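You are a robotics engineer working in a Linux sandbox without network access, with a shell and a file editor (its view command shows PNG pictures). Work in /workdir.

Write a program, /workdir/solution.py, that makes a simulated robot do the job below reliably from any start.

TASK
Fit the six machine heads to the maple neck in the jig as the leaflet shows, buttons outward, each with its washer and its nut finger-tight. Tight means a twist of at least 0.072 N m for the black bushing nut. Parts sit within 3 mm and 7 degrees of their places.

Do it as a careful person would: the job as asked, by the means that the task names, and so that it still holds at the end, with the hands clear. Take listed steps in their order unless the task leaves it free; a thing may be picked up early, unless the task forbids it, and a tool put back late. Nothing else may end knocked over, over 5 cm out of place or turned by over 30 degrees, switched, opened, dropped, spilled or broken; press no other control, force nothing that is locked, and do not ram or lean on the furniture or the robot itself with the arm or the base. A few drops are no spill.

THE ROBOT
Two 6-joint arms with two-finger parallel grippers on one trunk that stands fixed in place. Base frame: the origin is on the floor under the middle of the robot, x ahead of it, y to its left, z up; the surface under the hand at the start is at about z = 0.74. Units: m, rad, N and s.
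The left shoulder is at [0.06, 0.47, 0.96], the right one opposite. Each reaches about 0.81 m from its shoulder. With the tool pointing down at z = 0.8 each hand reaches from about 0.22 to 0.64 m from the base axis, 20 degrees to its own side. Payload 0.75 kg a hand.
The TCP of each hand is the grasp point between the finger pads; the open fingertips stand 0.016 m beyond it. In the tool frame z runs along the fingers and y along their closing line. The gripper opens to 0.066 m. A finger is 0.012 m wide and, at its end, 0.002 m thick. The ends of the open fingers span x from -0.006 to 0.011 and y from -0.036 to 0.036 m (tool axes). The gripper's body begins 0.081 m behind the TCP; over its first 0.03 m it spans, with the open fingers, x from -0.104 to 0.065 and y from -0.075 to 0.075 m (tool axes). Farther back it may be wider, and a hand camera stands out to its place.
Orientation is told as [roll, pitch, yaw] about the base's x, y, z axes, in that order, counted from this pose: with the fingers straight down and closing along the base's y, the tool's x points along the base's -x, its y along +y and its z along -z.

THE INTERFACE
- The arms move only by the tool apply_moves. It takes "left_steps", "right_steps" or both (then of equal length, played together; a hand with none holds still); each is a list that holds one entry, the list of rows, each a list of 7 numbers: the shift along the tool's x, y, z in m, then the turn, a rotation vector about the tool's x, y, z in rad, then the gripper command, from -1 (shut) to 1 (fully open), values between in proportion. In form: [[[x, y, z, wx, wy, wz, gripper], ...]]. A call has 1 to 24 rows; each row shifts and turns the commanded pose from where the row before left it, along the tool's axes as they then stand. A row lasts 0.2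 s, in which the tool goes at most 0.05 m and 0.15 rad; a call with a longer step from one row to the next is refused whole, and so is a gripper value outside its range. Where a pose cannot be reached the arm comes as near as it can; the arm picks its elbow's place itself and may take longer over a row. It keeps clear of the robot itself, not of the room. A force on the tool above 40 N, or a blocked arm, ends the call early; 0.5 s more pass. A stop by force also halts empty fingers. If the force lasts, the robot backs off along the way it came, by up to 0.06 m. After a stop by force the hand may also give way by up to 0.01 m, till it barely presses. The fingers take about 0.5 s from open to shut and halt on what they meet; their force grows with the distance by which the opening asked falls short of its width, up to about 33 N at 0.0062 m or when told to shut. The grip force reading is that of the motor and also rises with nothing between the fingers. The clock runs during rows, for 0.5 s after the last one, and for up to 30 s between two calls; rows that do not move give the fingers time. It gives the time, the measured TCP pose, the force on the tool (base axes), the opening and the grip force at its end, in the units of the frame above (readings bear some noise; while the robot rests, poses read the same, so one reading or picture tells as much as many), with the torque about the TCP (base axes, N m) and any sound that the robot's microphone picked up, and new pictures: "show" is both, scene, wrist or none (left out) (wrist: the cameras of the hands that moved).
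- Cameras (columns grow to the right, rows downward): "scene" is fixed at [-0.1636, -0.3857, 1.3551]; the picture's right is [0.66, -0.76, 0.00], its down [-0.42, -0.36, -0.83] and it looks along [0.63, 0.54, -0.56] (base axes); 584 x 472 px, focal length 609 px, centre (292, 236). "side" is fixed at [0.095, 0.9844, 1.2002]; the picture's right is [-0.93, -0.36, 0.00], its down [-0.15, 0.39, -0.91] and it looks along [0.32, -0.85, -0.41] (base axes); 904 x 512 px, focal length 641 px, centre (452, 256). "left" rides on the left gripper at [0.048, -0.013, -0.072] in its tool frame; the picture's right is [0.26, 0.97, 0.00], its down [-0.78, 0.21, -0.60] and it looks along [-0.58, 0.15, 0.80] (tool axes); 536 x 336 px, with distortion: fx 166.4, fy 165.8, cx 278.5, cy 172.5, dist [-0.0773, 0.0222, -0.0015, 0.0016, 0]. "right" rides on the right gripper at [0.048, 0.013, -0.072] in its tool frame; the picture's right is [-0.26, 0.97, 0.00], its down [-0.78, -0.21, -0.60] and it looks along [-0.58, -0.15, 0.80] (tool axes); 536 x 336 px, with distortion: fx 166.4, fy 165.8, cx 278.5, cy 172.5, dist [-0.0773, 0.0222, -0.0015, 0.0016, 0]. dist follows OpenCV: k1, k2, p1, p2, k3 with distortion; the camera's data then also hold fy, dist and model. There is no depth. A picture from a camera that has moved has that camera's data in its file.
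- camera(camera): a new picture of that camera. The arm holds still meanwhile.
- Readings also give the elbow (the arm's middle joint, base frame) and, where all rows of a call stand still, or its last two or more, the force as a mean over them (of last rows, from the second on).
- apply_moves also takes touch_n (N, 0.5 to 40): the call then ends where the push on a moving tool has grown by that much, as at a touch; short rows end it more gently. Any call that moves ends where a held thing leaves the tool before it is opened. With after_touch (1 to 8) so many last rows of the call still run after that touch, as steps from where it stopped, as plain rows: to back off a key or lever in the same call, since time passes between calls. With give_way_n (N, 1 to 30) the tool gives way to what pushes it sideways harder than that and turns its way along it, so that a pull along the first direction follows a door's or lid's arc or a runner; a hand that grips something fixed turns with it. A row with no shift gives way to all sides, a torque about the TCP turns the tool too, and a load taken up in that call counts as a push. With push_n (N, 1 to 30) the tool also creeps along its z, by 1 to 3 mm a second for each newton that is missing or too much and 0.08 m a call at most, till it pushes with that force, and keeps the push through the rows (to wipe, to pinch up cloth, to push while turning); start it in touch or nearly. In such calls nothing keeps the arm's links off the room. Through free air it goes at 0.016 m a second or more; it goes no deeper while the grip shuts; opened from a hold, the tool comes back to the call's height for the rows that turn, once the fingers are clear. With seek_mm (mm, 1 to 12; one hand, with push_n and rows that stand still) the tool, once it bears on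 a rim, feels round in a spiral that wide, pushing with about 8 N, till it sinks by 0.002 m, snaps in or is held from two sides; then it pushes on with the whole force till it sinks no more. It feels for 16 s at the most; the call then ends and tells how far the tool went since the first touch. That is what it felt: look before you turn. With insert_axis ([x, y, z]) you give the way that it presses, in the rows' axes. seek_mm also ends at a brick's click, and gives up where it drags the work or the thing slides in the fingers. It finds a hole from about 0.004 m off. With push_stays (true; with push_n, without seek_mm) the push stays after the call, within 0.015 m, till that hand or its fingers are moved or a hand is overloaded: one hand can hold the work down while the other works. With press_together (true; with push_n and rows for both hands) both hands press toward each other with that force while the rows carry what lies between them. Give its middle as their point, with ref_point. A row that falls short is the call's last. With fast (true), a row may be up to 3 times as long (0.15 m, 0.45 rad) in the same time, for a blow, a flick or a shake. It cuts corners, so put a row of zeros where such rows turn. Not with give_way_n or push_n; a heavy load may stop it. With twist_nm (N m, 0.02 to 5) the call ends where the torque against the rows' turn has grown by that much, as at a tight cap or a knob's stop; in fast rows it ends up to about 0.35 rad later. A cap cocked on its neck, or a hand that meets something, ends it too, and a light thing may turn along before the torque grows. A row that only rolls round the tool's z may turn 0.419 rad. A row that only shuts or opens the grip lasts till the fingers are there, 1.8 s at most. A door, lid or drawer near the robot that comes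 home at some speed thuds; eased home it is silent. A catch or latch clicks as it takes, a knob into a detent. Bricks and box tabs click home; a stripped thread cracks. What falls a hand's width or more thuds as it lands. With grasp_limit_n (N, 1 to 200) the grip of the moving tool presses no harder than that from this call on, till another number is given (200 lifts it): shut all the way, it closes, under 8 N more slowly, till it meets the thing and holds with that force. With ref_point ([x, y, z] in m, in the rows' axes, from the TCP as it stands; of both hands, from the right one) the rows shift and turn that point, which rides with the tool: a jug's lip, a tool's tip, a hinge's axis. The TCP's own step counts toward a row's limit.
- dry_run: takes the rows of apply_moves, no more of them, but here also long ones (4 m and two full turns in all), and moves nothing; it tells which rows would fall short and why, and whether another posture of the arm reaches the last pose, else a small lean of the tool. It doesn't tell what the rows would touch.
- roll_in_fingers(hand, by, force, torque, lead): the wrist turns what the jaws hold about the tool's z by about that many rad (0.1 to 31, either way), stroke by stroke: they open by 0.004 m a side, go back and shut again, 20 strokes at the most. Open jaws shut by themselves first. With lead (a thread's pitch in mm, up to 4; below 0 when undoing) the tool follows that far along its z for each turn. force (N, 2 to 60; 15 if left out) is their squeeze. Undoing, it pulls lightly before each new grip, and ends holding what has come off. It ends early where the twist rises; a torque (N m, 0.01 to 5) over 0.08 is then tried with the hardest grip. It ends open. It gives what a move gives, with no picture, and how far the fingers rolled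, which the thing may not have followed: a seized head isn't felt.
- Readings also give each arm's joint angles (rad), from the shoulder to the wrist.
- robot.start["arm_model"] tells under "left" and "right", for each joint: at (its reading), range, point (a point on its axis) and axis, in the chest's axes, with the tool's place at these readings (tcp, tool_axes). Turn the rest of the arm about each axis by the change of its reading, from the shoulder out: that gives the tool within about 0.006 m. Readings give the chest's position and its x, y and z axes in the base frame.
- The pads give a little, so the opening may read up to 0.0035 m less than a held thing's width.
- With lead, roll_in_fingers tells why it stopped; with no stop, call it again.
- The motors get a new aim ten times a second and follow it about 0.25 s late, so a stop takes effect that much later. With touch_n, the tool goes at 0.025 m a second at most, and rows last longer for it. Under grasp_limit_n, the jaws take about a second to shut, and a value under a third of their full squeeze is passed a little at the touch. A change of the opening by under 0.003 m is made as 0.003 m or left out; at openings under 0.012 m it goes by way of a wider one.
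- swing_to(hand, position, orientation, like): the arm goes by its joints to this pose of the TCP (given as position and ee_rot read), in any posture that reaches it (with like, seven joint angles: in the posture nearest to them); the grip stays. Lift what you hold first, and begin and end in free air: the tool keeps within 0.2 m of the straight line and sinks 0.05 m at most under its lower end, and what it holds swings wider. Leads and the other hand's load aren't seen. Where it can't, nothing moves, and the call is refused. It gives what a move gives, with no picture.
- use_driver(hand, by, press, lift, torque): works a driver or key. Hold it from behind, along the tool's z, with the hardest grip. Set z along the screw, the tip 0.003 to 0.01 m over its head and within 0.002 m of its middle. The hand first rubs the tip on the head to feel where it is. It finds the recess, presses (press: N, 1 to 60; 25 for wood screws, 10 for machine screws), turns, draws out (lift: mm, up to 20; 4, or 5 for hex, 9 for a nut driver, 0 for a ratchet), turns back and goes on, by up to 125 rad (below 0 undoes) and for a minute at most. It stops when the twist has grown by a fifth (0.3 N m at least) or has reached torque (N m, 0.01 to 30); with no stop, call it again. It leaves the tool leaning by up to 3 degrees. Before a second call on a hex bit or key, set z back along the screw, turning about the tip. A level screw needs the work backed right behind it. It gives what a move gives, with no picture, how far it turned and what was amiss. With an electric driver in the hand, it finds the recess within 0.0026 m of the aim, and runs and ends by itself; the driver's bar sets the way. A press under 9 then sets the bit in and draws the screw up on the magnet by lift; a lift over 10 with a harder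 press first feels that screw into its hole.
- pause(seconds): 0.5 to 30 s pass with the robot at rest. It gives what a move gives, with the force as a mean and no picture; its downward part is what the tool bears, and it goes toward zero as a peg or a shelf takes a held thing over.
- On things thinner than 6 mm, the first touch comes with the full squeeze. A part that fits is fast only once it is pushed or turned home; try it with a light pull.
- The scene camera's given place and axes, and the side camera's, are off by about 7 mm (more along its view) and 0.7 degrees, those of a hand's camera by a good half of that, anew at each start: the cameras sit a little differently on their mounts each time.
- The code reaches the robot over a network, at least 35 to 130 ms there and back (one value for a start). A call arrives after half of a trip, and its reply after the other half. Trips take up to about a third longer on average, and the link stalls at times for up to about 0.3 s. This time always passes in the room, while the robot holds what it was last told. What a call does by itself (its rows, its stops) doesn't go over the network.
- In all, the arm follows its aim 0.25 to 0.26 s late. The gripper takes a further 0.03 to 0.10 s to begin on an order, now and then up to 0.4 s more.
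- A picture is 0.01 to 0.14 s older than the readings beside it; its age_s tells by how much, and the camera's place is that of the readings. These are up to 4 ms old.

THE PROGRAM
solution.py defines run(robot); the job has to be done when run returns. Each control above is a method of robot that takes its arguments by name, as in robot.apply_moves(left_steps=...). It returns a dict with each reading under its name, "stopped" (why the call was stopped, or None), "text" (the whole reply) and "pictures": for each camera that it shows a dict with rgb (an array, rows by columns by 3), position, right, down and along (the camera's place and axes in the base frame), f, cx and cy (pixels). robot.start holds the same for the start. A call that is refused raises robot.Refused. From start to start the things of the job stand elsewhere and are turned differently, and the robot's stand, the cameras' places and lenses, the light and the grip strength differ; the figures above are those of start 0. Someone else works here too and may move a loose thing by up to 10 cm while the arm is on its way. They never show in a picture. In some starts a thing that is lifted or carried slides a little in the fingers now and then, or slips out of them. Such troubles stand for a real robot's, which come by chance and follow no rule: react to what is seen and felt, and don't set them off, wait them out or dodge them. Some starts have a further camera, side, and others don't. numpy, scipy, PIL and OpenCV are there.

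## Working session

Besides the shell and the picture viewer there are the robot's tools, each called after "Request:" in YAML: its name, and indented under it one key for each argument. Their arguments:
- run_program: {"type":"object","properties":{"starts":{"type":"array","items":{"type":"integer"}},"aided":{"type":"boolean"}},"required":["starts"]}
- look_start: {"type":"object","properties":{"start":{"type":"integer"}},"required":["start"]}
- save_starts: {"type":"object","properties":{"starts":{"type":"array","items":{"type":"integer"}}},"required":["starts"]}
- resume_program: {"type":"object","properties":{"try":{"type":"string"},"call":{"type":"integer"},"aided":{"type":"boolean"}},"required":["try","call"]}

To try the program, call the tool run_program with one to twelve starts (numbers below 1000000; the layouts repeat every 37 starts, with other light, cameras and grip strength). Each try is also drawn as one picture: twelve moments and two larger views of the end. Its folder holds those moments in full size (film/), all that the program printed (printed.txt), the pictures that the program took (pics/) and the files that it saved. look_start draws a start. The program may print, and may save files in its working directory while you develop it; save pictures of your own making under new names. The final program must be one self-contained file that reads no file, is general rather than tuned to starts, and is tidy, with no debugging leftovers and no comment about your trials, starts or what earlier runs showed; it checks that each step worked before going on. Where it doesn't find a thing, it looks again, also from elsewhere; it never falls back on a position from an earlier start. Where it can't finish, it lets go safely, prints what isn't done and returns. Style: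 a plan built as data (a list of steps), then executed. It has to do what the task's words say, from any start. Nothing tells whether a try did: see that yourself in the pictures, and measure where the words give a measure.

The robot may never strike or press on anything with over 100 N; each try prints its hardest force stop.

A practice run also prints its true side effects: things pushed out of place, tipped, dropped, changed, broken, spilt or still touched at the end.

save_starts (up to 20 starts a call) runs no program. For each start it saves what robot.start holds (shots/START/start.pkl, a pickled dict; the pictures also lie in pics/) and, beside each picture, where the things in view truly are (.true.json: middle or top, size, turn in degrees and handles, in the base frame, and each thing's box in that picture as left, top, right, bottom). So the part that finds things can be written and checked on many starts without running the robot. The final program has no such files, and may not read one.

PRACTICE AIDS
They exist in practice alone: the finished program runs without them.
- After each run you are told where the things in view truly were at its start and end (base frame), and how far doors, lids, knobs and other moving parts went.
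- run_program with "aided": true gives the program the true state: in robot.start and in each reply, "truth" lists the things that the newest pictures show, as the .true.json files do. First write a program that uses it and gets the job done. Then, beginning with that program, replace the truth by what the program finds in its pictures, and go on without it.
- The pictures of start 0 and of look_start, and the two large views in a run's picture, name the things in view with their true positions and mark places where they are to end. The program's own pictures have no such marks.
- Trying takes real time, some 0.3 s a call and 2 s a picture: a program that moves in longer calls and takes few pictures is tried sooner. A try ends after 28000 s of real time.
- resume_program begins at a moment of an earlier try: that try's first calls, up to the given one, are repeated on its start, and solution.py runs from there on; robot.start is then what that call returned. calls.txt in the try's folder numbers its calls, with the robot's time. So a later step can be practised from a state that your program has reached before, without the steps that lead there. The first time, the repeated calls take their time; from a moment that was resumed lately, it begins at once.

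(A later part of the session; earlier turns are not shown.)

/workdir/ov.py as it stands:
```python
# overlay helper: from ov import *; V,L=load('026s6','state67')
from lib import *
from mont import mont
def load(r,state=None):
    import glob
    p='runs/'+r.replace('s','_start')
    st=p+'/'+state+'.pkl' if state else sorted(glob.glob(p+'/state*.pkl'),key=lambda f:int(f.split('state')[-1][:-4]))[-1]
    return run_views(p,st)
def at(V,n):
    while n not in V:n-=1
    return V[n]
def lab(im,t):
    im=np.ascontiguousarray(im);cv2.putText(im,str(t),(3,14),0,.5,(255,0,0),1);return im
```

```bash
cd /workdir; cat src/i_posts.py src/j_run.py src/h_neck.py
```

```text
    # Washers and nuts.

    def post_costs(self, kind, index, height):
        """For each arm, the cost of each tilt and heading of the hand with a part `height` up the post."""
        ground = self.ground(*[self.fitted.get((each.name, index)) for each in (HEAD, WASHER, NUT)])
        return {arm: grip_costs(arm, kind, POSTS[index] + height * UP, ground) for arm in self.arms}

    def slip_over(self, pose):
        """Pass the held ring over the post at `pose` and centre it there, clear above the threaded sleeve."""
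        arm = self.hand[0]
        if self.carried()[0, 3] < -0.06:
            kerb = self.holding_at(shifted(pose, [KERB_X - pose[0, 3], 0, 0.03]))
            self.travel(arm, kerb, height=self.headroom(kerb))
        self.insist(self.bring(shifted(pose, (POST_TOP + 17 * MM) * UP)))
        for _ in range(3):
            arm.swoop(self.holding_at(pose, POST_TOP - MM), 8 * MM, 3.5 * MM)
            log('  over', mm((self.carried() - pose)[:3, 3]), np.round(arm.efforts(), 1), tru(arm, self.hand[1].kind.name, self.carried()[:3, 3]))
            arm.settle(self.holding_at(pose, ROUND_POST), across=0.45 * MM, turn=1.0 * DEG, tries=6)
            log('  centred', mm((self.carried() - pose)[:3, 3]), np.round(arm.efforts(), 1), mm(arm.width), tru(arm, self.hand[1].kind.name, self.carried()[:3, 3]))
            self.check_grip()
            if self.carried()[2, 3] < POST_TOP - 2 * MM:
                return
            arm.move(self.holding_at(pose, POST_TOP + 16 * MM), stride=0.004)
            self.insist(arm.look())
        raise Setback("the post does not go through the hole")

    def seen_on_post(self, view, kind, index, height, doubt=0.3 * MM):
        """The part as the view shows it about `height` up the post."""
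        shaft = [prism(ring(4.5), height / MM + kind.height / MM, 47.5) + POSTS[index], prism(ring(3.0), 47.5, 59) + POSTS[index]]
        spread = np.r_[0.7 * MM, 0.7 * MM, doubt, 0.02, 0.02, 0.3]
        tries = [fit_part([view], Part(kind, frame(POSTS[index] + height * UP, rot_z(yaw))), spread, (2, 1.5, 1), hidden_by=shaft * (kind is WASHER))
                 for yaw in ((0.0, 0.35, 0.7) if kind is NUT else (0.0,))]
        part = max(tries, key=lambda part: part.quality)
        log('  on post', kind.name, mm(part.place - POSTS[index]), round(part.yaw / DEG), round(part.quality, 2), tru(view.arm, kind.name, part.place))
        return part

    def press_washer(self, index):
        """Work a washer that hangs on the sleeve's shoulder down with the half-shut fingers; gives the arm and how low they came."""
        turn = self.count("press", index)
        costs = {arm: costs + (turn > 1) * 0.8 * np.abs(wrap(HEADINGS - 2.0 * turn)) for arm, costs in self.post_costs(NUT, index, TURNING_HEIGHT).items()}
        arm = min(self.arms, key=lambda arm: costs[arm].min())
        i, j = np.unravel_index(costs[arm].argmin(), costs[arm].shape)
        pose = grip_pose(WASHER, POSTS[index] + NUT_SEAT * UP, HEADINGS[j], TILTS[i])
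        arm.opening = 12.5 * MM
        self.travel(arm, shifted(pose, 0.026 * UP), height=0.07)
        arm.swoop(shifted(pose, 7 * MM * UP), 9 * MM, 2 * MM)
        self.touch_down(arm, pose, arm.pose[2, 3] - pose[2, 3])
        for radius in (1.5 * MM, 2.5 * MM):
            if arm.pose[2, 3] > pose[2, 3] + 1.8 * MM:
                arm.stir(shifted(pose, (arm.pose - pose)[2, 3] * UP), POSTS[index] + THREAD_START * UP, spiral(radius, 2), PUSH)
                self.touch_down(arm, pose, arm.pose[2, 3] - pose[2, 3])
        rise = (arm.pose - pose)[2, 3]
        log('  pressed', round(TILTS[i] / DEG), round(HEADINGS[j] / DEG), mm((arm.pose - pose)[:3, 3]), np.round(arm.efforts(), 1), tru(arm, 'washer', pose[:3, 3]))
        arm.move(shifted(pose, 0.012 * UP), stride=0.003, free=False)
        arm.opening = GRIPS[WASHER.name].opening
        self.rise(arm, 0.075)
        return arm, rise

    def fit_washer(self, index):
        def lies_flat(view, quality):
            return self.seen_on_post(view, WASHER, index, WASHER_SEAT + 0.5 * MM).quality > quality

        seat = frame(POSTS[index] + WASHER_SEAT * UP)
        if (WASHER.name, index) not in self.fitted:
            axes = self.fetch(WASHER, seat, self.post_costs(WASHER, index, ROUND_POST - 3 * MM))
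            arm = self.hand[0]
            self.slip_over(frame(POSTS[index], axes))
            self.fitted[WASHER.name, index] = self.let_go(seat)
            self.rise(arm, 0.075)
            if lies_flat(arm.look(), 0.7):
                return
        arm, rise = self.press_washer(index)
        if lies_flat(arm.look(), 0.7 if rise > 2.2 * MM else 0.5):
            return
        if rise > 2.2 * MM:
            raise Setback("the washer hangs on the sleeve")
        if not any(lies_flat(self.look_at(seat[:3, 3], 0.13, swing), 0.5) for swing in (-0.7, 0.7)):
            del self.fitted[WASHER.name, index]
            self.look_round(seat[:3, 3])
            raise Setback("the washer is not on its post")

    def start_nut(self, index):
        """Set a nut on the sleeve and give it its first turn, bearing down."""
        if (NUT.name, index) in self.fitted:
            return
        poses = self.post_costs(NUT, index, THREAD_START - 2 * MM)
        strokes = {arm: np.array([stroke_costs(costs, steps) + 6 / steps for steps in START_STEPS]) for arm, costs in poses.items()}
        axes = self.fetch(NUT, frame(POSTS[index] + NUT_SEAT * UP), {arm: costs.min(0) for arm, costs in strokes.items()})
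        arm, first = self.hand[0], frame(POSTS[index], axes)
        hand = self.holding_at(first)
        stroke = START_STEPS[strokes[arm][:, tilt_index(hand), np.abs(wrap(HEADINGS - hand_heading(hand))).argmin()].argmin()] * HEADINGS[1]
        way = [first @ frame(axes=rot_z(-turn)) for turn in np.linspace(0, stroke, 2 + int(stroke / 0.08))]
        self.slip_over(first)
        arm.grip(0.0, force=TIGHTENING_GRIP)
        where = lambda: (mm((self.carried() - first)[:3, 3]), np.round(arm.efforts(), 1), mm(arm.width), tru(arm, 'nut', self.carried()[:3, 3]))
        arm.swoop(self.holding_at(first, THREAD_START + MM), 6 * MM, 1.5 * MM)
        log('  down', *where())
        arm.stir(self.holding_at(first, THREAD_START), POSTS[index] + THREAD_START * UP, spiral(1.3 * MM, 2)[::-1], TOUCH)
        log('  stirred', *where())
        arm.move(*[self.holding_at(pose, THREAD_START) for pose in way], free=False, force=PUSH)
        log('  turned', round(stroke / DEG), *where())
        self.fitted[NUT.name, index] = self.let_go(shifted(way[-1], (THREAD_START - stroke * LEAD) * UP))

    def tighten_nut(self, index):
        """Turn the nut down stroke by stroke, until the fingers begin to ride over its corners."""
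        post, nut, step = POSTS[index] + TURNING_HEIGHT * UP, self.fitted[NUT.name, index], HEADINGS[1]
        price, arm, steps, i, j = cheapest([(costs.min(), arm, steps, *np.unravel_index(costs.argmin(), costs.shape))
                                            for arm, poses in self.post_costs(NUT, index, TURNING_HEIGHT).items()
                                            for steps in STROKE_STEPS for costs in [stroke_costs(poses, steps) + 16 / steps]])
        log('strokes', round(price, 1), arm.side, steps * 7.5, round(TILTS[i] / DEG), round(HEADINGS[j] / DEG))
        if price == np.inf:
            raise Setback("the nut is out of reach")

        def at(turn):
            return grip_pose(NUT, post, HEADINGS[j] - turn, TILTS[i])

        def sweep(start, end):
            return [at(turn) for turn in np.linspace(start, end, 2 + int(abs(end - start) / 0.099))[1:]]

        arm.opening = NUT_OPENING
        self.travel(arm, shifted(at(0.0), 0.025 * UP), height=0.068)
        arm.move(at(0.0), stride=0.004)
        here, stops = 0.0, 0
        for _ in range(int(8 * 2 * np.pi / (steps * step))):
            start = (HEADINGS[j] - nut.yaw + step) % NUT.period - step
            start = max(0.0, start) if start < (steps - 2) * step else 0.0
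            arm.move(*sweep(here, start), free=False)
            miss = mm((arm.pose - at(start))[:3, 3])
            arm.settle(at(start), across=1.5 * MM, height=1.5 * MM, turn=2 * DEG, tries=4)
            miss2 = mm((arm.pose - at(start))[:3, 3])
            widths, here = [arm.grip(0.0, force=TIGHTENING_GRIP)], start
            free_run = start + (nut.place[2] - NUT_SEAT - 0.55 * MM) / LEAD * (not stops)
            ends = np.linspace(start, steps * step, 1 + max(1, round(steps - start / step)))[1:]
            for end in ends[(ends > free_run) | (ends == ends[-1])]:
                arm.move(*sweep(here, end), free=False, force=TOUCH * (nut.place[2] > NUT_SEAT + 2.5 * MM))
                widths, here = widths + [arm.width], end
                if widths[-1] > min(widths) + 0.55 * MM:
                    break
            log(f'  {(THREAD_START - nut.place[2]) * 1000:.2f}', round(start / DEG), round(here / DEG), miss, miss2, mm((arm.pose - at(here))[:3, 3]), mm(widths)[:1], mm(widths)[1:][-4:], arm.reply[arm.side + '_torque'][2], arm.reply['stopped'] or '', tru(arm, 'nut', post))
            arm.grip(NUT_OPENING)
            ride = widths[-1] - min(widths)
            stops = (stops + 1) * (ride > 0.55 * MM and 12 * MM < min(widths) < 13.7 * MM)
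            turned = here - start - bool(stops) * ride / NUT.radius
            nut.pose = nut.pose @ frame(-turned * LEAD * UP, rot_z(-turned))
            tight = stops > (nut.place[2] > NUT_SEAT + MM)
            if tight or max(widths) < 10 * MM:
                break
            if widths[0] > 14.9 * MM:
                post[2] = min(post[2] + 0.7 * MM, TURNING_HEIGHT + 2 * MM)
        self.rise(arm, 0.075)
        view = arm.look()
        low, high = (self.seen_on_post(view, NUT, index, height, 0.7 * MM) for height in (NUT_SEAT + 0.4 * MM, THREAD_START))
        if high.quality > max(0.6, low.quality + 0.15):
            nut.pose, tight = high.pose, False
        elif max(widths) < 10 * MM and low.quality < 0.5:
            del self.fitted[NUT.name, index]
            self.look_round(post)
        if not tight:
            raise Setback("the nut is not tight on its washer")


# ------------------------------------------------------------------------------------------------ the plan

Step = namedtuple("Step", "stage what action arguments", defaults=((),))
PLACES = range(len(POSTS))
PLAN = [Step("jig", "find the jig", Job.find_jig),
        Step("jig", "calibrate the arms on the jig", Job.calibrate),
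        Step("parts", "find the parts", Job.survey),
        Step("room", "make room round the jig", Job.make_room),
        Step("neck", "keep the neck off the plate", Job.uncover_heads),
        *[Step("neck", f"seat machine head {k + 1}", Job.seat_head, (k,)) for k in PLACES],
        Step("neck", "refine the calibration", Job.recalibrate),
        Step("neck", "lay the heel on its rest", Job.rest_heel),
        Step("neck", "lower the neck over the posts", Job.lower_neck),
        Step("neck", "align the neck", Job.align_neck),
        *[Step(f"washer {k + 1}", f"fit washer {k + 1}", Job.fit_washer, (k,)) for k in PLACES],
        *[Step(f"nut {k + 1}", f"{verb} nut {k + 1}", action, (k,))
          for k in PLACES for verb, action in (("start", Job.start_nut), ("tighten", Job.tighten_nut))]]
ATTEMPTS = 8


def attempt(job, what, action, *arguments):
    """Tells whether the action went through."""
    try:
        action(job, *arguments)
    except (Setback, job.robot.Refused) as trouble:
        print(f"{what}: {trouble}")
        return False
    return True


def carry_out(job, plan):
    """Go through the plan; after a setback, take it up again where that step's stage begins. Gives the steps left undone."""
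    at, setbacks = 0, Counter()
    while at < len(plan):
        step = plan[at]
        if attempt(job, step.what, step.action, *step.arguments):
            at += 1
            continue
        setbacks[step.what] += 1
        if not any(attempt(job, "recover", Job.recover) for _ in range(3)) or setbacks[step.what] == ATTEMPTS:
            break
        at = [each.stage for each in plan].index(step.stage)
    return plan[at:]


def run(robot):
    job = Job(robot)
    undone = carry_out(job, PLAN)
    attempt(job, "stand clear", Job.stand_clear)
    print("Not done: " + ", ".join(step.what for step in undone) if undone else "All six machine heads are fitted.")

    # The neck is too heavy for an outstretched arm, so one end of it always stays propped.

    def find_neck(self, views):
        """Tells whether the views show the neck: on the bench, with its heel on the rest, or on the machine heads."""
        def guesses():
            for height in (0.0, POST_TOP, 0.02, 0.04) if self.neck else (0.0,):
                score, pose = spot_neck(views, np.arange(-0.12, 0.33, 2 * MM), np.arange(-0.4, 0.4, 2 * MM), height)
                tip, prop = apply(pose, [[0, NECK_TIP, 0], [0, (REST_FRONT - pose[1, 3]) / pose[1, 1], 0]])
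                if score > 0.5:
                    yield lying(tip, prop * [1, 1, 0] + REST_TOP * (abs(prop[0]) < 0.045) * UP, NECK_TIP)
                if not height and len(self.fitted) >= len(POSTS):
                    yield NECK_HOME

        for guess in guesses():
            neck = fit_neck(views, guess, np.r_[5 * MM, 5 * MM, (2 if guess[2, 3] < 0.01 else 6) * MM, 0.005, 0.02, 0.05])
            log('neck', mm(guess[:3, 3]), mm(untwist(neck.pose)), round(neck.quality, 2))
            if neck.quality > 0.65:
                self.neck = neck
                return True
        return False

    def neck_is_down(self):
        return self.neck is not None and np.linalg.norm(self.neck.place - NECK_HOME[:3, 3]) < 4 * MM

    def look_for_neck(self):
        places = [apply(self.neck.pose, [-0.02, 0.03, 0])] * bool(self.neck) + [np.array([0.1, y, 0]) for y in (0.05, -0.08, 0.18)]
        if not any(self.find_neck([self.look_at(place, 0.22, arm=self.arms[0] if place[1] > 0 else None)]) for place in places):
            raise Setback("the neck is not in sight")

    def grasp_neck(self, arm, hold):
        arm.opening = FULL_OPENING
        view = self.snap(arm, shifted(self.neck.pose @ hold, 0.045 * UP))
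        seen = fit_part([view], self.neck, np.r_[5 * MM, 5 * MM, 2 * MM, 0.002, 0.002, 0.01], (8, 6, 4, 3, 2), axes=self.neck.pose[:3, :3], trace=neck_outlines)
        log('hover', mm(untwist(inverse(self.neck.pose @ frame(hold[:3, 3])) @ seen.pose @ frame(hold[:3, 3]))), round(seen.quality, 2))
        if seen.quality < 0.5:
            raise Setback("the neck is not where it was")
        self.neck.pose = shifted(self.neck.pose, (seen.pose @ hold - self.neck.pose @ hold)[:3, 3] * [1, 1, 0.5])
        goal = self.neck.pose @ hold
        for height in (25 * MM, 8 * MM):
            arm.move(shifted(goal, height * UP), stride=0.005)
        arm.move(goal, stride=0.002, free=False)
        width = arm.grip(0.0, force=200)
        log('gripped', mm(width), mm(arm.pose[:3, 3] - goal[:3, 3]))
        if not 0.036 < width < 0.06:
            self.release_neck(arm)
            raise Setback("the fingers missed the neck")

    def carry_neck(self, arm, hold, pose, prop, stride=0.008, free=True):
        self.trail.append((arm.pose, arm.load))
        arm.load = borne(hold[1, 3], prop)
        stopped = arm.move(pose @ hold, stride=stride, free=free)
        log('  carried', mm(arm.pose[:3, 3] - (pose @ hold)[:3, 3]), mm(rotvec(arm.pose[:3, :3] @ (pose @ hold)[:3, :3].T)), np.round(arm.efforts(), 1), round(np.linalg.norm(arm.reply['left_ft_force'])), mm(arm.width), stopped)
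        if stopped or np.linalg.norm((arm.pose - pose @ hold)[:3, 3]) > 0.014 or arm.width < 0.036:
            raise Setback("the neck did not follow")

    def take_neck_back(self):
        """Go back the way that the neck has come, unless the posts are in its holes, and let it go."""
        arm, self.doubts, self.neck.quality = self.arms[0], 1, 0.0
        threaded = apart(self.neck.place, NECK_HOME[:3, 3]) < 6 * MM and self.neck.place[2] < POST_TOP - 6 * MM
        for pose, load in self.trail[::-1]:
            if arm.width > 0.036 and not threaded:
                arm.move(pose, stride=0.008)
                arm.load = load
        self.release_neck(arm)

    def release_neck(self, arm):
        arm.load, self.trail = 0.0, []
        arm.move(arm.pose)
        arm.grip(FULL_OPENING)
        self.rise(arm, 0.1)

    def move_neck(self, course_of, spots, pitches):
        arm = self.arms[0]
        hold = best_hold(arm, self.ground(self.neck), spots, pitches, course_of(self.neck.pose))
        self.grasp_neck(arm, hold)
        for pose, prop, _ in course_of(self.neck.pose)[1:]:
            self.carry_neck(arm, hold, pose, prop)
        self.neck.pose = pose
        self.release_neck(arm)

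    def uncover_heads(self):
        """Where the neck has come to lie on the machine heads without going down over them, lay it beside the plate."""
        if self.neck and not self.neck.quality:
            self.look_for_neck()
        if self.neck_is_down():
            self.doubts = 0
        elif self.neck and self.neck.place[0] < 0.08 and self.neck.place[2] > 0.012:
            self.move_neck(aside_course, *HEADSTOCK_HOLDS)
            self.doubts = 1

    def heel_rests(self):
        self.look_for_neck()
        return abs(apply(self.neck.pose, [0, REST_BACK - self.neck.place[1], 0])[0]) < 0.025

    def rest_heel(self):
        if not self.neck_is_down() and not self.heel_rests():
            self.move_neck(heel_course, (0.44, 0.48, 0.52), np.arange(0, 41, 8))
            if not self.heel_rests():
                raise Setback("the heel is not on the rest")

    def watch_headstock(self, hold, first):
        """Find the carried neck with the other hand's camera; gives the `hold` on it, rolled but little from the `first`."""
        arm, eye = self.arms
        view, guess = eye.look(), arm.pose @ inverse(hold)
        spread = np.r_[8 * MM, 8 * MM, 8 * MM, 0.01, 0.03, 0.03]
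        best = Part(NECK, guess)
        for x, y in itertools.product((0, -4 * MM, 4 * MM, -9 * MM, 9 * MM), repeat=2):
            seen = fit_part([view], Part(NECK, shifted(guess, [x, y, 0])), spread, (5, 4, 3, 2, 1.5), trace=functools.partial(neck_outlines, reach=0.15))
            best = max(best, seen, key=lambda part: part.quality)
            if best.quality > 0.75:
                break
        log('  seen', mm(untwist(best.pose)), 'expected', mm(best.place - guess[:3, 3]), round(best.quality, 2), tru(eye, 'neck', best.place))
        if best.quality < 0.45:
            raise Setback("the headstock is not in sight")
        self.neck, hold = best, inverse(best.pose) @ arm.pose
        roll = rotvec(hold[:3, :3] @ first[:3, :3].T)[1]
        return frame(axes=rot_y(np.clip(roll, -2 * DEG, 2 * DEG) - roll)) @ hold

    def lower_neck(self):
        """Lift the headstock over the posts and thread it down, while the other hand's camera watches."""
        arm, eye = self.arms
        if self.neck_is_down():
            return
        self.grasp_neck(arm, best_hold(arm, self.ground(self.neck), *HEADSTOCK_HOLDS, headstock_course(self.neck.pose)))
        self.trail.append((arm.pose, 0.0))
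        hold = first = inverse(self.neck.pose) @ arm.pose
        eye.opening = 4 * MM
        self.travel(eye, self.vantage(eye, np.array([0.01, 0.0, 0.075]), 0.18, -0.5, aside=0.15), height=0.15, yields=False)
        for pose, prop, _ in headstock_course(self.neck.pose)[1:]:
            self.carry_neck(arm, hold, pose, prop)
            if abs(pose[0, 3]) < 0.01:
                hold = self.watch_headstock(hold, first)
        for height in (0.07, 0.066, 0.066, 0.056, 0.05, 0.04, 0.03, 0.021):
            pose = lying([0, 0, height], [apply(self.neck.pose, [0, REST_BACK, 0])[0], REST_BACK, REST_TOP])
            self.carry_neck(arm, hold, pose, REST_BACK, stride=0.003, free=height > POST_TOP)
            if height > POST_TOP:
                arm.settle(pose @ hold, across=0.6 * MM, turn=0.5 * DEG, tries=4)
            for radius in (1.5 * MM, 2.5 * MM, None):
                hold = self.watch_headstock(hold, first)
                if height > POST_TOP or self.neck.place[2] < max(height, REST_TOP) + 4.5 * MM:
                    break
                if radius is None:
                    raise Setback("the posts do not enter the holes")
                log('  shake', height)
                arm.move(*[shifted(pose @ hold, radius * along(t) - 2 * MM * UP) for t in np.linspace(0, 4 * np.pi, 20)], pose @ hold, free=False)
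        self.neck = Part(NECK, NECK_HOME, 1.0)
        self.release_neck(arm)

    def align_neck(self):
        """See that the neck lies down on the heads, and nudge its heel to the middle of the rest."""
        arm = self.arms[0]
        for _ in range(4):
            views = [self.look_at([0, y, WASHER_SEAT], 0.19) for y in (0.0, 0.22, 0.45)]
            neck = fit_neck(views, NECK_HOME, np.r_[4 * MM, 4 * MM, 3 * MM, 0.005, 0.01, 0.03])
            middle = apply(neck.pose, [0, 0.24, 0])
            log('aligned?', mm(untwist(neck.pose)), mm(middle), round(neck.quality, 2), tru(views[-1].arm, 'neck', middle))
            self.neck, straight = neck, lying(neck.place, [0, REST_BACK, REST_TOP])
            if neck.quality < 0.6 or not self.neck_is_down():
                neck.quality = 0.0
                raise Setback("the neck does not lie on the machine heads")
            if abs(middle[0]) < 1.5 * MM:
                self.neck = Part(NECK, NECK_HOME, 1.0)
                return
            hold = best_hold(arm, self.ground(neck), (0.4, 0.44, 0.48), np.arange(0, 41, 8), [(neck.pose, 0.0, False), (straight, 0.0, False)])
            self.grasp_neck(arm, hold)
            goal = shifted(arm.pose, ((straight - neck.pose) @ hold)[:3, 3] * [1, 0, 0])
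            arm.move(goal, stride=0.002)
            arm.settle(goal, across=1.0 * MM, height=3 * MM, turn=2 * DEG, tries=5)
            self.release_neck(arm)
        raise Setback("the heel does not stay in the middle of the rest")
```

```bash
cd /workdir; cat src/e_cell.py src/f_plan.py; cat exp.py
```

```text
# ---------------------------------------------------------------------------------------------- the cell

TRAVEL_HEIGHT, HOVER = 0.115, 0.03


class Cell:
    """Both arms, calibrated against the jig, and their ways across the bench."""

    def __init__(self, robot):
        self.robot = robot
        self.arms = [Arm(robot, "left"), Arm(robot, "right")]
        self.sightings, self.mounts, self.parked = [], {}, set()
        self.views = []

    def other(self, arm):
        return self.arms[1 - self.arms.index(arm)]

    def nearer(self, place):
        return min(self.arms, key=lambda arm: np.linalg.norm(place - arm.root))

    def park(self, arm):
        if arm not in self.parked:
            self.travel(arm, frame(arm.root * [1, 1, 0] + [0.3, -0.1 * np.sign(arm.shoulder[1]), 0.26], hand_axes(0.0)), yields=False)
            self.parked.add(arm)

    def rise(self, arm, height):
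        """Straight up, drawing in toward the shoulder where the arm's reach asks for it."""
        pose = arm.pose
        if pose[2, 3] < height - 5 * MM:
            first = self.within_reach(arm, shifted(pose, min(HOVER, height - pose[2, 3]) * UP), min(arm.q[2], 0.4), 0.02)
            arm.move(first, self.within_reach(arm, shifted(pose, (height - pose[2, 3]) * UP)), stride=0.02)

    @staticmethod
    def within_reach(arm, pose, elbow=0.52, slack=-0.02):
        inward = unit((arm.root - pose[:3, 3]) * [1, 1, 0])
        for way in np.arange(0, 0.1, MM):
            q = arm.solve(shifted(pose, way * inward), slack)
            if q is not None and q[2] >= elbow:
                return shifted(pose, way * inward)
        return pose

    def travel(self, arm, goal, height=TRAVEL_HEIGHT, yields=True, **options):
        """Up, across by the joints and down to `goal`; the other arm makes room first."""
        if yields:
            self.park(self.other(arm))
        self.parked.discard(arm)
        self.rise(arm, height)
        above = self.within_reach(arm, shifted(goal, max(0.0, height - goal[2, 3]) * UP))
        path = arm.arc(arm.joints_for(above), height - 5 * MM)
        if not np.allclose(above, goal):
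            path += path[-1:] + arm.line([goal], 0.02, start=path[-1])
        if arm.follow(path, **options):
            raise Setback(f"the {arm.side} arm was stopped on its way: {arm.reply['stopped']}")

    def vantage(self, arm, target, distance, swing=0.0, tilt=0.0, aside=0.0):
        """A reachable pose from which the camera has `target` clear of the fingers."""
        sight = unit(np.array([-0.2, aside, 1.0]))
        heading = heading_of(target - arm.root)
        options = itertools.product(np.arange(tilt, 49 * DEG, 3 * DEG), (1.0, 0.75, 0.5, 0.25, 0.0), np.arange(0, 0.2, 0.015))
        for lean, share, back in sorted(options, key=lambda o: o[0] + abs(swing) * (1 - o[1]) + 8 * o[2]):
            axes = hand_axes(heading + swing * share, lean)
            camera = target - axes @ sight * (distance + back)
            pose = frame(camera - axes @ (arm.mount[:3, 3] - TCP_TO_TIPS[:3, 3]), axes)
            pose[2, 3] = max(pose[2, 3], 0.075)
            q = arm.solve(pose)
            if q is not None and q[2] > BENT + 0.03:
                return pose
        raise Setback(f"the {arm.side} camera cannot look at {np.round(target, 3)}")

    def snap(self, arm, pose, **options):
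        self.travel(arm, pose, rest=3, look=True, **options)
        return arm.seen()

    def find_jig(self):
        """Look over the bench until the plate is seen, and move the frame's origin under it."""
        for (x, tilt), (arm, y) in itertools.product([(0.36, 8), (0.44, 22), (0.3, 0)], zip(self.arms[::-1], (-0.12, 0.12))):
            view = self.snap(arm, frame([x, y, 0.25], hand_axes(0.0, tilt * DEG)))
            score, plate = spot_plate(view, np.arange(0.25, 0.8, 2 * MM), np.arange(-0.4, 0.4, 2 * MM))
            if score > 0.75 and fit_plate(view, inverse(plate) @ view.pose):
                for each in self.arms:
                    each.base = inverse(plate) @ each.base
                return
        raise Setback("the jig's plate is not in sight")

    def sight_plate(self, view, doubt):
        """Add the view to the calibration if it shows the plate within `doubt` of where it is expected."""
        score, plate = spot_plate(view, np.arange(-0.06 - doubt, 0.06 + doubt, 2 * MM), np.arange(-0.084 - doubt, 0.084 + doubt, 2 * MM))
        fit = fit_plate(view, inverse(plate) @ view.pose) if score > 0.6 else None
        if fit:
            self.sightings.append((view, *fit))
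        return bool(fit)

    def calibrate(self):
        looks = [(0.26, 0, 10, 0.0, 66), (0.22, 70, 5, 0.0, 40), (0.27, 35, 35, -0.2, 20), (0.20, 0, 0, 0.15, 66),
                 (0.24, -35, 35, 0.2, 30), (0.22, -75, 5, 0.0, 50), (0.30, -50, 20, -0.2, 14), (0.20, 10, 42, 0.0, 66)]
        self.sightings, self.views = [], []
        for arm in self.arms[::-1]:
            views = []
            for distance, swing, tilt, aside, opening in looks:
                arm.opening = opening * MM
                views.append(self.snap(arm, self.vantage(arm, PLATE_TOP * UP, distance, swing * DEG, tilt * DEG, aside), height=0.075))
            if sum(self.sight_plate(view, 0.03) for view in views) < 5:
                raise Setback(f"the {arm.side} camera does not make out the plate")
            self.mounts[arm] = fit_fingers(views)
            self.views += views
        self.recalibrate()

    def recalibrate(self):
        calibrate(self.arms, self.sightings, self.mounts)
        for view in self.views:
            view.locate()

    def register(self, view):
        """Take the view's pose from the plate, if it shows, and keep the sighting; gives the change of pose."""
        fit = fit_plate(view, view.pose, (4, 3, 2, 2))
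        change = fit[0] @ inverse(view.pose) if fit else np.eye(4)
        view.pose, view.tips = change @ view.pose, change @ view.tips
        if fit and view.q[2] > BENT - 0.02:
            self.sightings.append((view, *fit))
        return change

    def look_at(self, place, distance=0.21, swing=0.0, arm=None):
        arm = arm or self.nearer(place)
        arm.opening = FULL_OPENING
        return self.snap(arm, self.vantage(arm, np.asarray(place, float), distance, swing), height=0.1)



# ------------------------------------------------------------------------------------------ choosing grips

def slab(x0, x1, y0, y1, top):
    return np.array([[x, y, top] for x in (x0, x1) for y in (y0, y1)])


BOARD_TOP, POCKET_FLOOR, REST_TOP, REST_FRONT, REST_BACK = 8 * MM, 12 * MM, 24 * MM, 0.515, 0.56
NUT_SEAT, THREAD_START, ROUND_POST, POST_TOP = 40 * MM, 46.2 * MM, 53.5 * MM, 59 * MM
FIXTURES = [slab(-0.043, 0.043, 0.07, 0.572, BOARD_TOP),       # the jig's board,
            slab(-0.051, 0.051, -0.077, 0.077, PLATE_TOP),     # its pocket plate
            slab(-0.041, 0.041, REST_FRONT, REST_BACK, REST_TOP),          # and its heel rest
            slab(-0.17, -0.16, -0.108, 0.186, RAIL_TOP),        # the rail along the bench's front
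            slab(-0.25, 0.3, 0.695, 0.84, 0.04)]               # the parts of another job


class Ground:
    """How high things stand on the bench, widened by a narrow, a fair and a wide margin."""
    STEP, CORNER, SHAPE = 1.5 * MM, np.array([-0.5, -0.45]), (580, 880)
    MARGINS, PRICES = (1.5 * MM, 4.5 * MM, 9 * MM), (np.inf, 2.5, 0.6)

    def __init__(self, blocks):
        heights = np.zeros(self.SHAPE, np.float32)
        for block in sorted(blocks, key=lambda block: block[:, 2].max()):
            cv2.fillConvexPoly(heights, cv2.convexHull(self.cells(block)[:, ::-1].copy()), float(block[:, 2].max()))
        sizes = [2 * round(margin / self.STEP) + 1 for margin in self.MARGINS]
        self.levels = [heights] + [cv2.dilate(heights, cv2.getStructuringElement(cv2.MORPH_ELLIPSE, (size, size))) for size in sizes]

    def cells(self, points):
        return np.clip(np.round((points[:, :2] - self.CORNER) / self.STEP), 0, np.array(self.SHAPE) - 1).astype(np.int32)

    def top(self, points, widened=0):
        return self.levels[widened][tuple(self.cells(np.atleast_2d(points)).T)]

    def bears(self, place):
        """Tells whether a part may lie flat at `place`."""
        return self.top(place + prism(ring(3, 6), 0)).min() - MM < place[2] < self.top(place, 1)[0] + MM

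    def props(self, place):
        """Tells whether there is a step at `place` that a part may lean on."""
        around = self.top(place + prism(ring(11), 0))
        return (np.abs(around - place[2]) < MM).any() and self.top(place, 3)[0] > place[2] + 3 * MM

    def crowding(self, points, floor=0.0):
        """The price of having the hand's `points` near things that stand out above `floor`."""
        cells = tuple(self.cells(points).T)
        for level, margin, price in zip(self.levels[1:], self.MARGINS, self.PRICES):
            if (level[cells] > np.maximum(floor + MM, points[:, 2] - min(0.6 * margin, 2.5 * MM))).any():
                return price
        return 0.0


@functools.cache
def hand_points(*openings):
    """Points on the fingers, the gripper's face and the camera, in the frame of the fingertips."""
    points = [[x, y, -0.093] for x in np.linspace(-0.107, 0.063, 18) for y in np.linspace(-0.076, 0.076, 16)]
    points += [[0.055, y, -0.084] for y in np.linspace(-0.035, 0.035, 8)]
    for opening, side, back in itertools.product(openings, (-1, 1), np.array([0, 3, 7, 12, 18, 25, 33, 42, 52, 64, 78]) * MM):
        a, b, c, d = finger_corners(opening, side, back)[4:]
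        count = 3 + int(back / 0.012)
        points += [*np.linspace(a, b, count), *np.linspace(c, d, count), *np.linspace(a, c, count)[1:-1], *np.linspace(b, d, count)[1:-1]]
    return np.array(points)


Grip = namedtuple("Grip", "opening width force lowest")
GRIPS = {HEAD.name: Grip(24 * MM, 7.8 * MM, 200, 17 * MM), WASHER.name: Grip(27 * MM, 16.2 * MM, 12, 0.0), NUT.name: Grip(25 * MM, 13.3 * MM, 20, 0.0)}
HEADINGS, TILTS = np.arange(0, 360, 7.5) * DEG, np.arange(0, 49, 6) * DEG
TIP_HALF = 4.93 * MM


def grip_pose(kind, place, heading, tilt):
    """The fingertips' pose for taking a part that stands at `place`. Flat parts are taken with the tips' low corners."""
    back = TIP_HALF * {HEAD.name: 0.0, NUT.name: min(1.0, tilt / (40 * DEG)), WASHER.name: min(1.0, tilt / (15 * DEG))}[kind.name]
    lift = GRIPS[kind.name].lowest + TIP_HALF * np.sin(tilt)
    return frame(place + lift * UP + back * np.cos(tilt) * along(heading), hand_axes(heading, tilt))


def strain(arm, pose):
    """How badly the arm is placed for fine work at `pose`."""
    q = arm.solve(pose)
    above = None if q is None else arm.solve(shifted(pose, HOVER * UP))
    if above is None:
        return np.inf
    elbow = 4 * max(0.0, 0.72 - q[2]) + 25 * max(0.0, BENT - q[2]) + 10 * max(0.0, BENT - above[2])
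    return elbow + 8 * max(0.0, q[1] - 1.08) + 3 * max(0.0, 0.5 - q[4]) + 0.1 * abs(q[5]) + 0.1 * abs(q[3]) + 4 * max(0.0, abs(q[5]) - 2.7)


def grip_costs(arm, kind, place, ground):
    """The cost of each tilt (rows) and heading (columns) of the hand at a part that stands at `place`."""
    grip, costs = GRIPS[kind.name], np.full((len(TILTS), len(HEADINGS)), np.inf)
    if np.hypot(*(place - arm.root)[:2]) < 0.79:
        points = hand_points(grip.opening, grip.width)
        for (i, tilt), (j, heading) in itertools.product(enumerate(TILTS), enumerate(HEADINGS)):
            pose = grip_pose(kind, place, heading, tilt)
            cost = strain(arm, pose)
            if cost < np.inf:
                costs[i, j] = cost + ground.crowding(apply(pose, points), place[2]) + 2.0 * tilt ** 2 + 0.5 * tilt
    return costs


def foothold(part):
    """The place at which the part is taken: a leaning washer is taken on its low side, clear of its prop."""
    aside = 6 * MM * along(heading_of(part.pose[:, 2])) * (part.leans and part.kind is WASHER)
    return np.r_[(part.place + aside)[:2], part.floor]


def taking_costs(arm, part, ground):
    """Like `grip_costs`; at a flat part both fingertips have to find something to stand on."""
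    place, costs = foothold(part), grip_costs(arm, part.kind, foothold(part), ground)
    if part.kind is not HEAD:
        sideways = np.array([along(heading + np.pi / 2) for heading in HEADINGS]) * GRIPS[part.kind.name].opening / 2
        costs[:, np.minimum(ground.top(place + sideways, 1), ground.top(place - sideways, 1)) < part.floor - MM] += 6.0
        costs += (part.leans or part.floor > 0) * 3.0 * TILTS[:, None] + part.leans * 8.0 * np.abs(np.sin(HEADINGS - heading_of(part.pose[:, 2])))
    return costs


Carry = namedtuple("Carry", "cost arm part tilt heading turn target")
Carry.__doc__ = "Take `part` with `arm` at this `tilt` and `heading`, `turn` the hand about the vertical and put the part at the place `target`."


def best_carry(arm, part, taking, target, leaving):
    """Join the costs of `taking` the part and of `leaving` it at the pose `target`; only a head has to keep to its yaw."""
    def turned(costs, angle):
        return np.maximum(*(np.roll(costs, -int(rounded_off(angle / HEADINGS[1])), axis=1) for rounded_off in (np.floor, np.ceil)))

    if part.kind is NUT:
        taking = np.where(np.abs(wrap(HEADINGS - part.yaw, NUT.period)) <= HEADINGS[1] / 2 + 1e-9, taking, np.inf)
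    if part.kind is HEAD:
        turn = heading_of(target[:, 0]) - part.yaw
        costs, headings = np.hstack([taking + turned(leaving, turn), turned(taking, -turn) + leaving]), np.r_[HEADINGS, HEADINGS - turn]
    else:
        costs, headings = taking + leaving.min(1, keepdims=True), HEADINGS
    i, j = np.unravel_index(costs.argmin(), costs.shape)
    if part.kind is not HEAD:
        turn = HEADINGS[leaving[i].argmin()] - HEADINGS[j]
    return Carry(costs[i, j], arm, part, TILTS[i], headings[j], turn, target[:3, 3])


def stroke_costs(costs, steps):
    """From the `costs` of single poses, those of clockwise strokes over so many `steps`, by the heading at which they start."""
    return np.max([np.roll(costs, step, axis=1) for step in range(steps + 1)], axis=0)


def cheapest(options):
    return min(options, key=lambda option: option[0])


def neck_hold(spot, pitch, roll):
    """The fingertips' pose on the neck, in its frame: leaning by `pitch` toward the headstock and by `roll` across."""
    height = max(9 * MM, 1.5 * MM + 32 * MM * np.sin(roll) + TIP_HALF * np.sin(pitch))
    return frame([(19 * MM - height) * np.tan(roll), spot, height], rot_y(-roll) @ hand_axes(-np.pi / 2, pitch))


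def best_hold(arm, ground, spots, pitches, course):
    """The hold that suits all of the neck's `course`: (pose, where along the neck it is propped, whether it rises)."""
    def cost(spot, pitch, roll):
        hold, total = neck_hold(spot, pitch, roll), 0.5 * pitch + 6 * roll ** 2 + roll
        for pose, prop, rises in course:
            tips = pose @ hold
            q = arm.solve(tips)
            if q is None:
                return np.inf
            torque = 15 * wrist_reach(q) + borne(spot, prop) * np.hypot(*(tips[:3, 3] - arm.root)[:2])
            total += (min(strain(arm, tips), 6) + min(ground.crowding(apply(tips, hand_points(0.05))), 30)) / len(course)
            total += 2 * max(0.0, torque - (10.6 if rises else 11.6)) ** 2
        return total

    options = itertools.product(spots, pitches * DEG, np.arange(0, 25, 3) * DEG)
    price, choice = min((cost(*option), option) for option in options)
    if price == np.inf:
        raise Setback("the neck is out of reach")
    log('hold', round(price, 2), choice[0], round(choice[1] / DEG), round(choice[2] / DEG))
    return neck_hold(*choice)


def borne(spot, prop):
    """The part of the neck's weight that a hand at `spot` bears while the neck is propped at `prop`."""
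    return NECK_WEIGHT * (NECK_BALANCE - prop) / (spot - prop)


NECK_SHIFT, HEEL_LANE, OVER_POSTS = 0.12, 0.095, 0.076
HEADSTOCK_HOLDS = (0.17, 0.2, 0.23), np.arange(20, 41, 5)


def heel_course(neck):
    """The neck's way while its heel is drawn along the jig and laid on the rest; the headstock trails on the bench."""
    length = 0.6
    tip = apply(neck, [0, NECK_TIP, 0]) * [1, 1, 0]
    heel, end = apply(neck, [0, NECK_TIP + length, 0]) * [1, 1, 0], NECK_SHIFT + NECK_TIP + length - 0.012
    beside = max(heel[1], end - 0.035)
    course = [(neck, NECK_TIP, False)]
    for goal in np.array([[min(heel[0], HEEL_LANE + 0.02), heel[1], 0.008], [HEEL_LANE, beside, 0.010], [HEEL_LANE, beside, 0.048],
                          [-0.018, end, 0.048], [-0.018, end, 0.027]]):
        for point in np.linspace(heel, goal, 12):
            tip = (point - length * unit(point - tip)) * [1, 1, 0]
        course.append((lying(tip, goal, NECK_TIP), NECK_TIP, goal[2] > 0.04))
        heel = goal
    return course


def headstock_course(neck):
    """The neck's way from beside the plate to over the posts, while its heel slides on the rest."""
    x, y, z = neck[:3, 3]
    prop = apply(neck, [0, (REST_BACK - y) / neck[1, 1], 0]) * [1, 1, 0] + REST_TOP * UP
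    out = max(x, 0.094)
    return [(neck, REST_FRONT - y, False), (lying([out, y, z + 2 * MM], prop + 2 * MM * UP), REST_FRONT - y, False),
            (lying([out, y, OVER_POSTS], prop), REST_BACK - y, True), (lying([0, y, OVER_POSTS], prop), REST_BACK - y, True),
            (lying([0, 0, OVER_POSTS], [0, REST_BACK, REST_TOP]), REST_BACK, False)]


def aside_course(neck):
    """The way of a neck that lies on the posts, up and back to beside the plate."""
    prop = REST_BACK - neck[1, 3]
    lifted = lying(neck[:3, 3] * [1, 1, 0] + OVER_POSTS * UP, apply(neck, [0, prop, 0]))
    aside = lying([0.11, NECK_SHIFT, 4 * MM], [0, REST_BACK, REST_TOP])
    return [(neck, prop, False), (lifted, prop, True), *headstock_course(aside)[-2::-1]]
_run=run
class Enough(Exception):pass
def run(robot):
    global attempt,log
    at,plain,began=attempt,log,time.time()
    mode=dict(partial=False)
    def log(*a):
        plain(*a)
        if time.time()-began>8400:raise RuntimeError('real time is up')
        if mode['partial'] and len(a)>8 and isinstance(a[0],str) and a[0].strip()[:1].isdigit() and float(a[0])>1.9:raise Enough()
    def attempt(job,what,*a):
        n=ROBOT[0].n
        if not what.startswith('seat') or len(job.fitted)<int(what[-1]):log('==',what,round(ROBOT[0].last['t']),'real',round(time.time()-began))
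        pick=int(abs(robot.start['left_position'][0])*1e4)%3
        full=('12','23','13')[pick] if job.arms[0].base[0,3]<-.54 else ('15','26','34')[pick]
        mode['partial']=what.startswith('tighten') and what[-1] not in full
        try:ok=at(job,what,*a)
        except Enough:
            mode['partial']=False;arm=job.arms['right_steps' in ROBOT[0].kw];arm.grip(NUT_OPENING);job.rise(arm,0.075);view=arm.look();ok=True
            for h in (THREAD_START-2.3*MM,THREAD_START):job.seen_on_post(view,NUT,int(what[-1])-1,h,0.7*MM)
        mode['partial']=False
        if ROBOT[0].n>n:save_state(job,f'state{ROBOT[0].n}',quiet=True)
        return ok
    try:_run(record(robot))
    except Exception:traceback.print_exc(file=sys.stdout)
    plain('cpu',round(time.process_time()))
    print(' '*2000+'.')
```

```bash
cd /workdir; cat pr.sh tr.py; cat calls.py | head -40; ./pr.sh 028s22 770 830 200 | head -90
```

```text
#!/bin/bash
# pr.sh 027s7 from to [width]
r=$(echo $1 | sed 's/s/_start/'); sed 's/np.float64//g' runs/$r/printed.txt | awk -v a=$2 -v b=$3 '{if (match($0,/^\[[0-9]+\]/)) n=substr($0,2,RLENGTH-2)+0; if (n>=a && n<=b) print}' | grep -v '^ *\.$' | cut -c1-${4:-170}
from ov import *
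import glob,re
def opened(r):
    p='runs/'+r.replace('s','_start');L=read_log(p);R=FakeRobot(L[0][2])
    job=load_state(R,sorted(glob.glob(p+'/state*.pkl'),key=lambda f:int(f.split('state')[-1][:-4]))[-1])
    o=inverse(job.arms[0].base)[:3,3];o=np.array([round((o[0]-.012)/.05)*.05+.012,round((o[1]-.005)/.05)*.05+.005,.74])
    lines=[(int(m.group(1)),m.group(2)) for l in open(p+'/printed.txt') for m in [re.match(r'\[(\d+)\] (.*)',l.replace('np.float64',''))] if m]
    def arm(n):
        a=job.arms['right_steps' in L[n][1]];a.read(L[n][2]);return a
    def true(n,word,near):
        T=[(np.array(t['centre'])-o,t['yaw'],t['tilt']) for t in things(L[n][2]) if word in t['name']]
        return min(T,key=lambda t:np.linalg.norm(t[0]-near)) if T else (np.full(3,np.nan),0,0)
    return L,job,lines,arm,true
def nums(s):return [float(x) for x in re.findall(r'-?\d+\.?\d*',s)]
# calls.py 027s23 from to [word]: pose of the moved hand per call
from ov import *
import glob
r=sys.argv[1];a,b=int(sys.argv[2]),int(sys.argv[3]);p='runs/'+r.replace('s','_start');L=read_log(p);R=FakeRobot(L[0][2])
job=load_state(R,sorted(glob.glob(p+'/state*.pkl'),key=lambda f:int(f.split('state')[-1][:-4]))[-1])
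for n in range(a,min(b+1,len(L))):
    name,kw,rep=L[n];arm=job.arms['right_steps' in kw];arm.read(rep);P=arm.pose;rows=kw[arm.side+'_steps'][0]
    t=tru(arm,sys.argv[4],P[:3,3],rep) if len(sys.argv)>4 and rep.get('pictures') else ''
    print(n,round(rep['t']),arm.side[0],len(rows),mm(P[:3,3]),'hd',round(hand_heading(P)/DEG),'tilt',round(np.arccos(-P[2,2])/DEG),'roll',round(np.arcsin(P[2,1])/DEG,1),'w',mm(arm.width),round((rows[-1][6]+1)*33),np.round(arm.efforts(),1),'P'*bool(rep.get('pictures')),(rep['stopped'] or '')[:90],rep.get('sound') or '',t)
[776]   4.33 0 60 [0.5, 0.7, 6.3] [-0.3, -0.8, 2.4] [0.6, -0.0, 3.6] [13.2] [13.0] 0.03  ([-166.6, 206.7, 3.7], 29.0, 0)
[783]   4.50 0 60 [1.4, 3.2, 7.7] [0.2, -0.0, -0.3] [-0.7, -0.5, 0.3] [13.2] [13.2] 0.09  ([-166.6, 206.7, 3.7], 29.0, 0)
[791]   4.66 0 60 [0.3, 0.8, 3.4] [0.2, -0.2, -1.4] [-1.6, -0.5, 0.7] [13.2] [13.2] 0.09  ([-166.6, 206.7, 3.7], 29.0, 0)
[797]   4.83 0 60 [-0.1, 0.9, 5.7] [0.2, -0.1, 0.2] [-1.5, -0.6, 0.9] [13.2] [13.2] 0.05  ([-166.6, 206.7, 3.7], 29.0, 0)
[805]   5.00 0 60 [0.1, 0.2, 4.9] [1.2, 0.4, 5.7] [0.9, 0.5, 5.7] [4.8] [4.8] 0.06  ([-166.6, 206.7, 3.7], 29.0, 0)
[808]   on post nut [-0.5, -0.1, 40.3] 5 0.67 ([-166.6, 206.7, 3.7], 29.0, 0)
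[808]   on post nut [0.9, 0.3, 46.8] 9 0.49 ([-166.6, 206.7, 3.7], 29.0, 0)
tighten nut 1: the nut is not tight on its washer
[808] == recover 1531 real 1717
[808] == start nut 1 1531 real 1717
[808] == tighten nut 1 1531 real 1717
[808] strokes 2.6 right 60.0 18 75
[815]   5.16 0 60 [0.6, 1.0, 1.9] [0.7, 0.1, -0.4] [-1.0, -0.3, -0.9] [13.2] [13.2] 0.04  ([-166.6, 206.7, 3.7], 29.0, 0)
[819]   5.33 0 60 [-0.4, 0.9, 0.4] [-0.4, 0.9, 0.4] [-0.2, 0.0, 0.9] [13.2] [13.2] 0.07  ([-166.6, 206.7, 3.7], 29.0, 0)
[823]   5.50 0 60 [-1.0, 0.8, 0.9] [-1.0, 0.8, 0.9] [-0.0, 0.1, 1.2] [13.2] [13.0] 0.05  ([-166.6, 206.7, 3.7], 29.0, 0)
```

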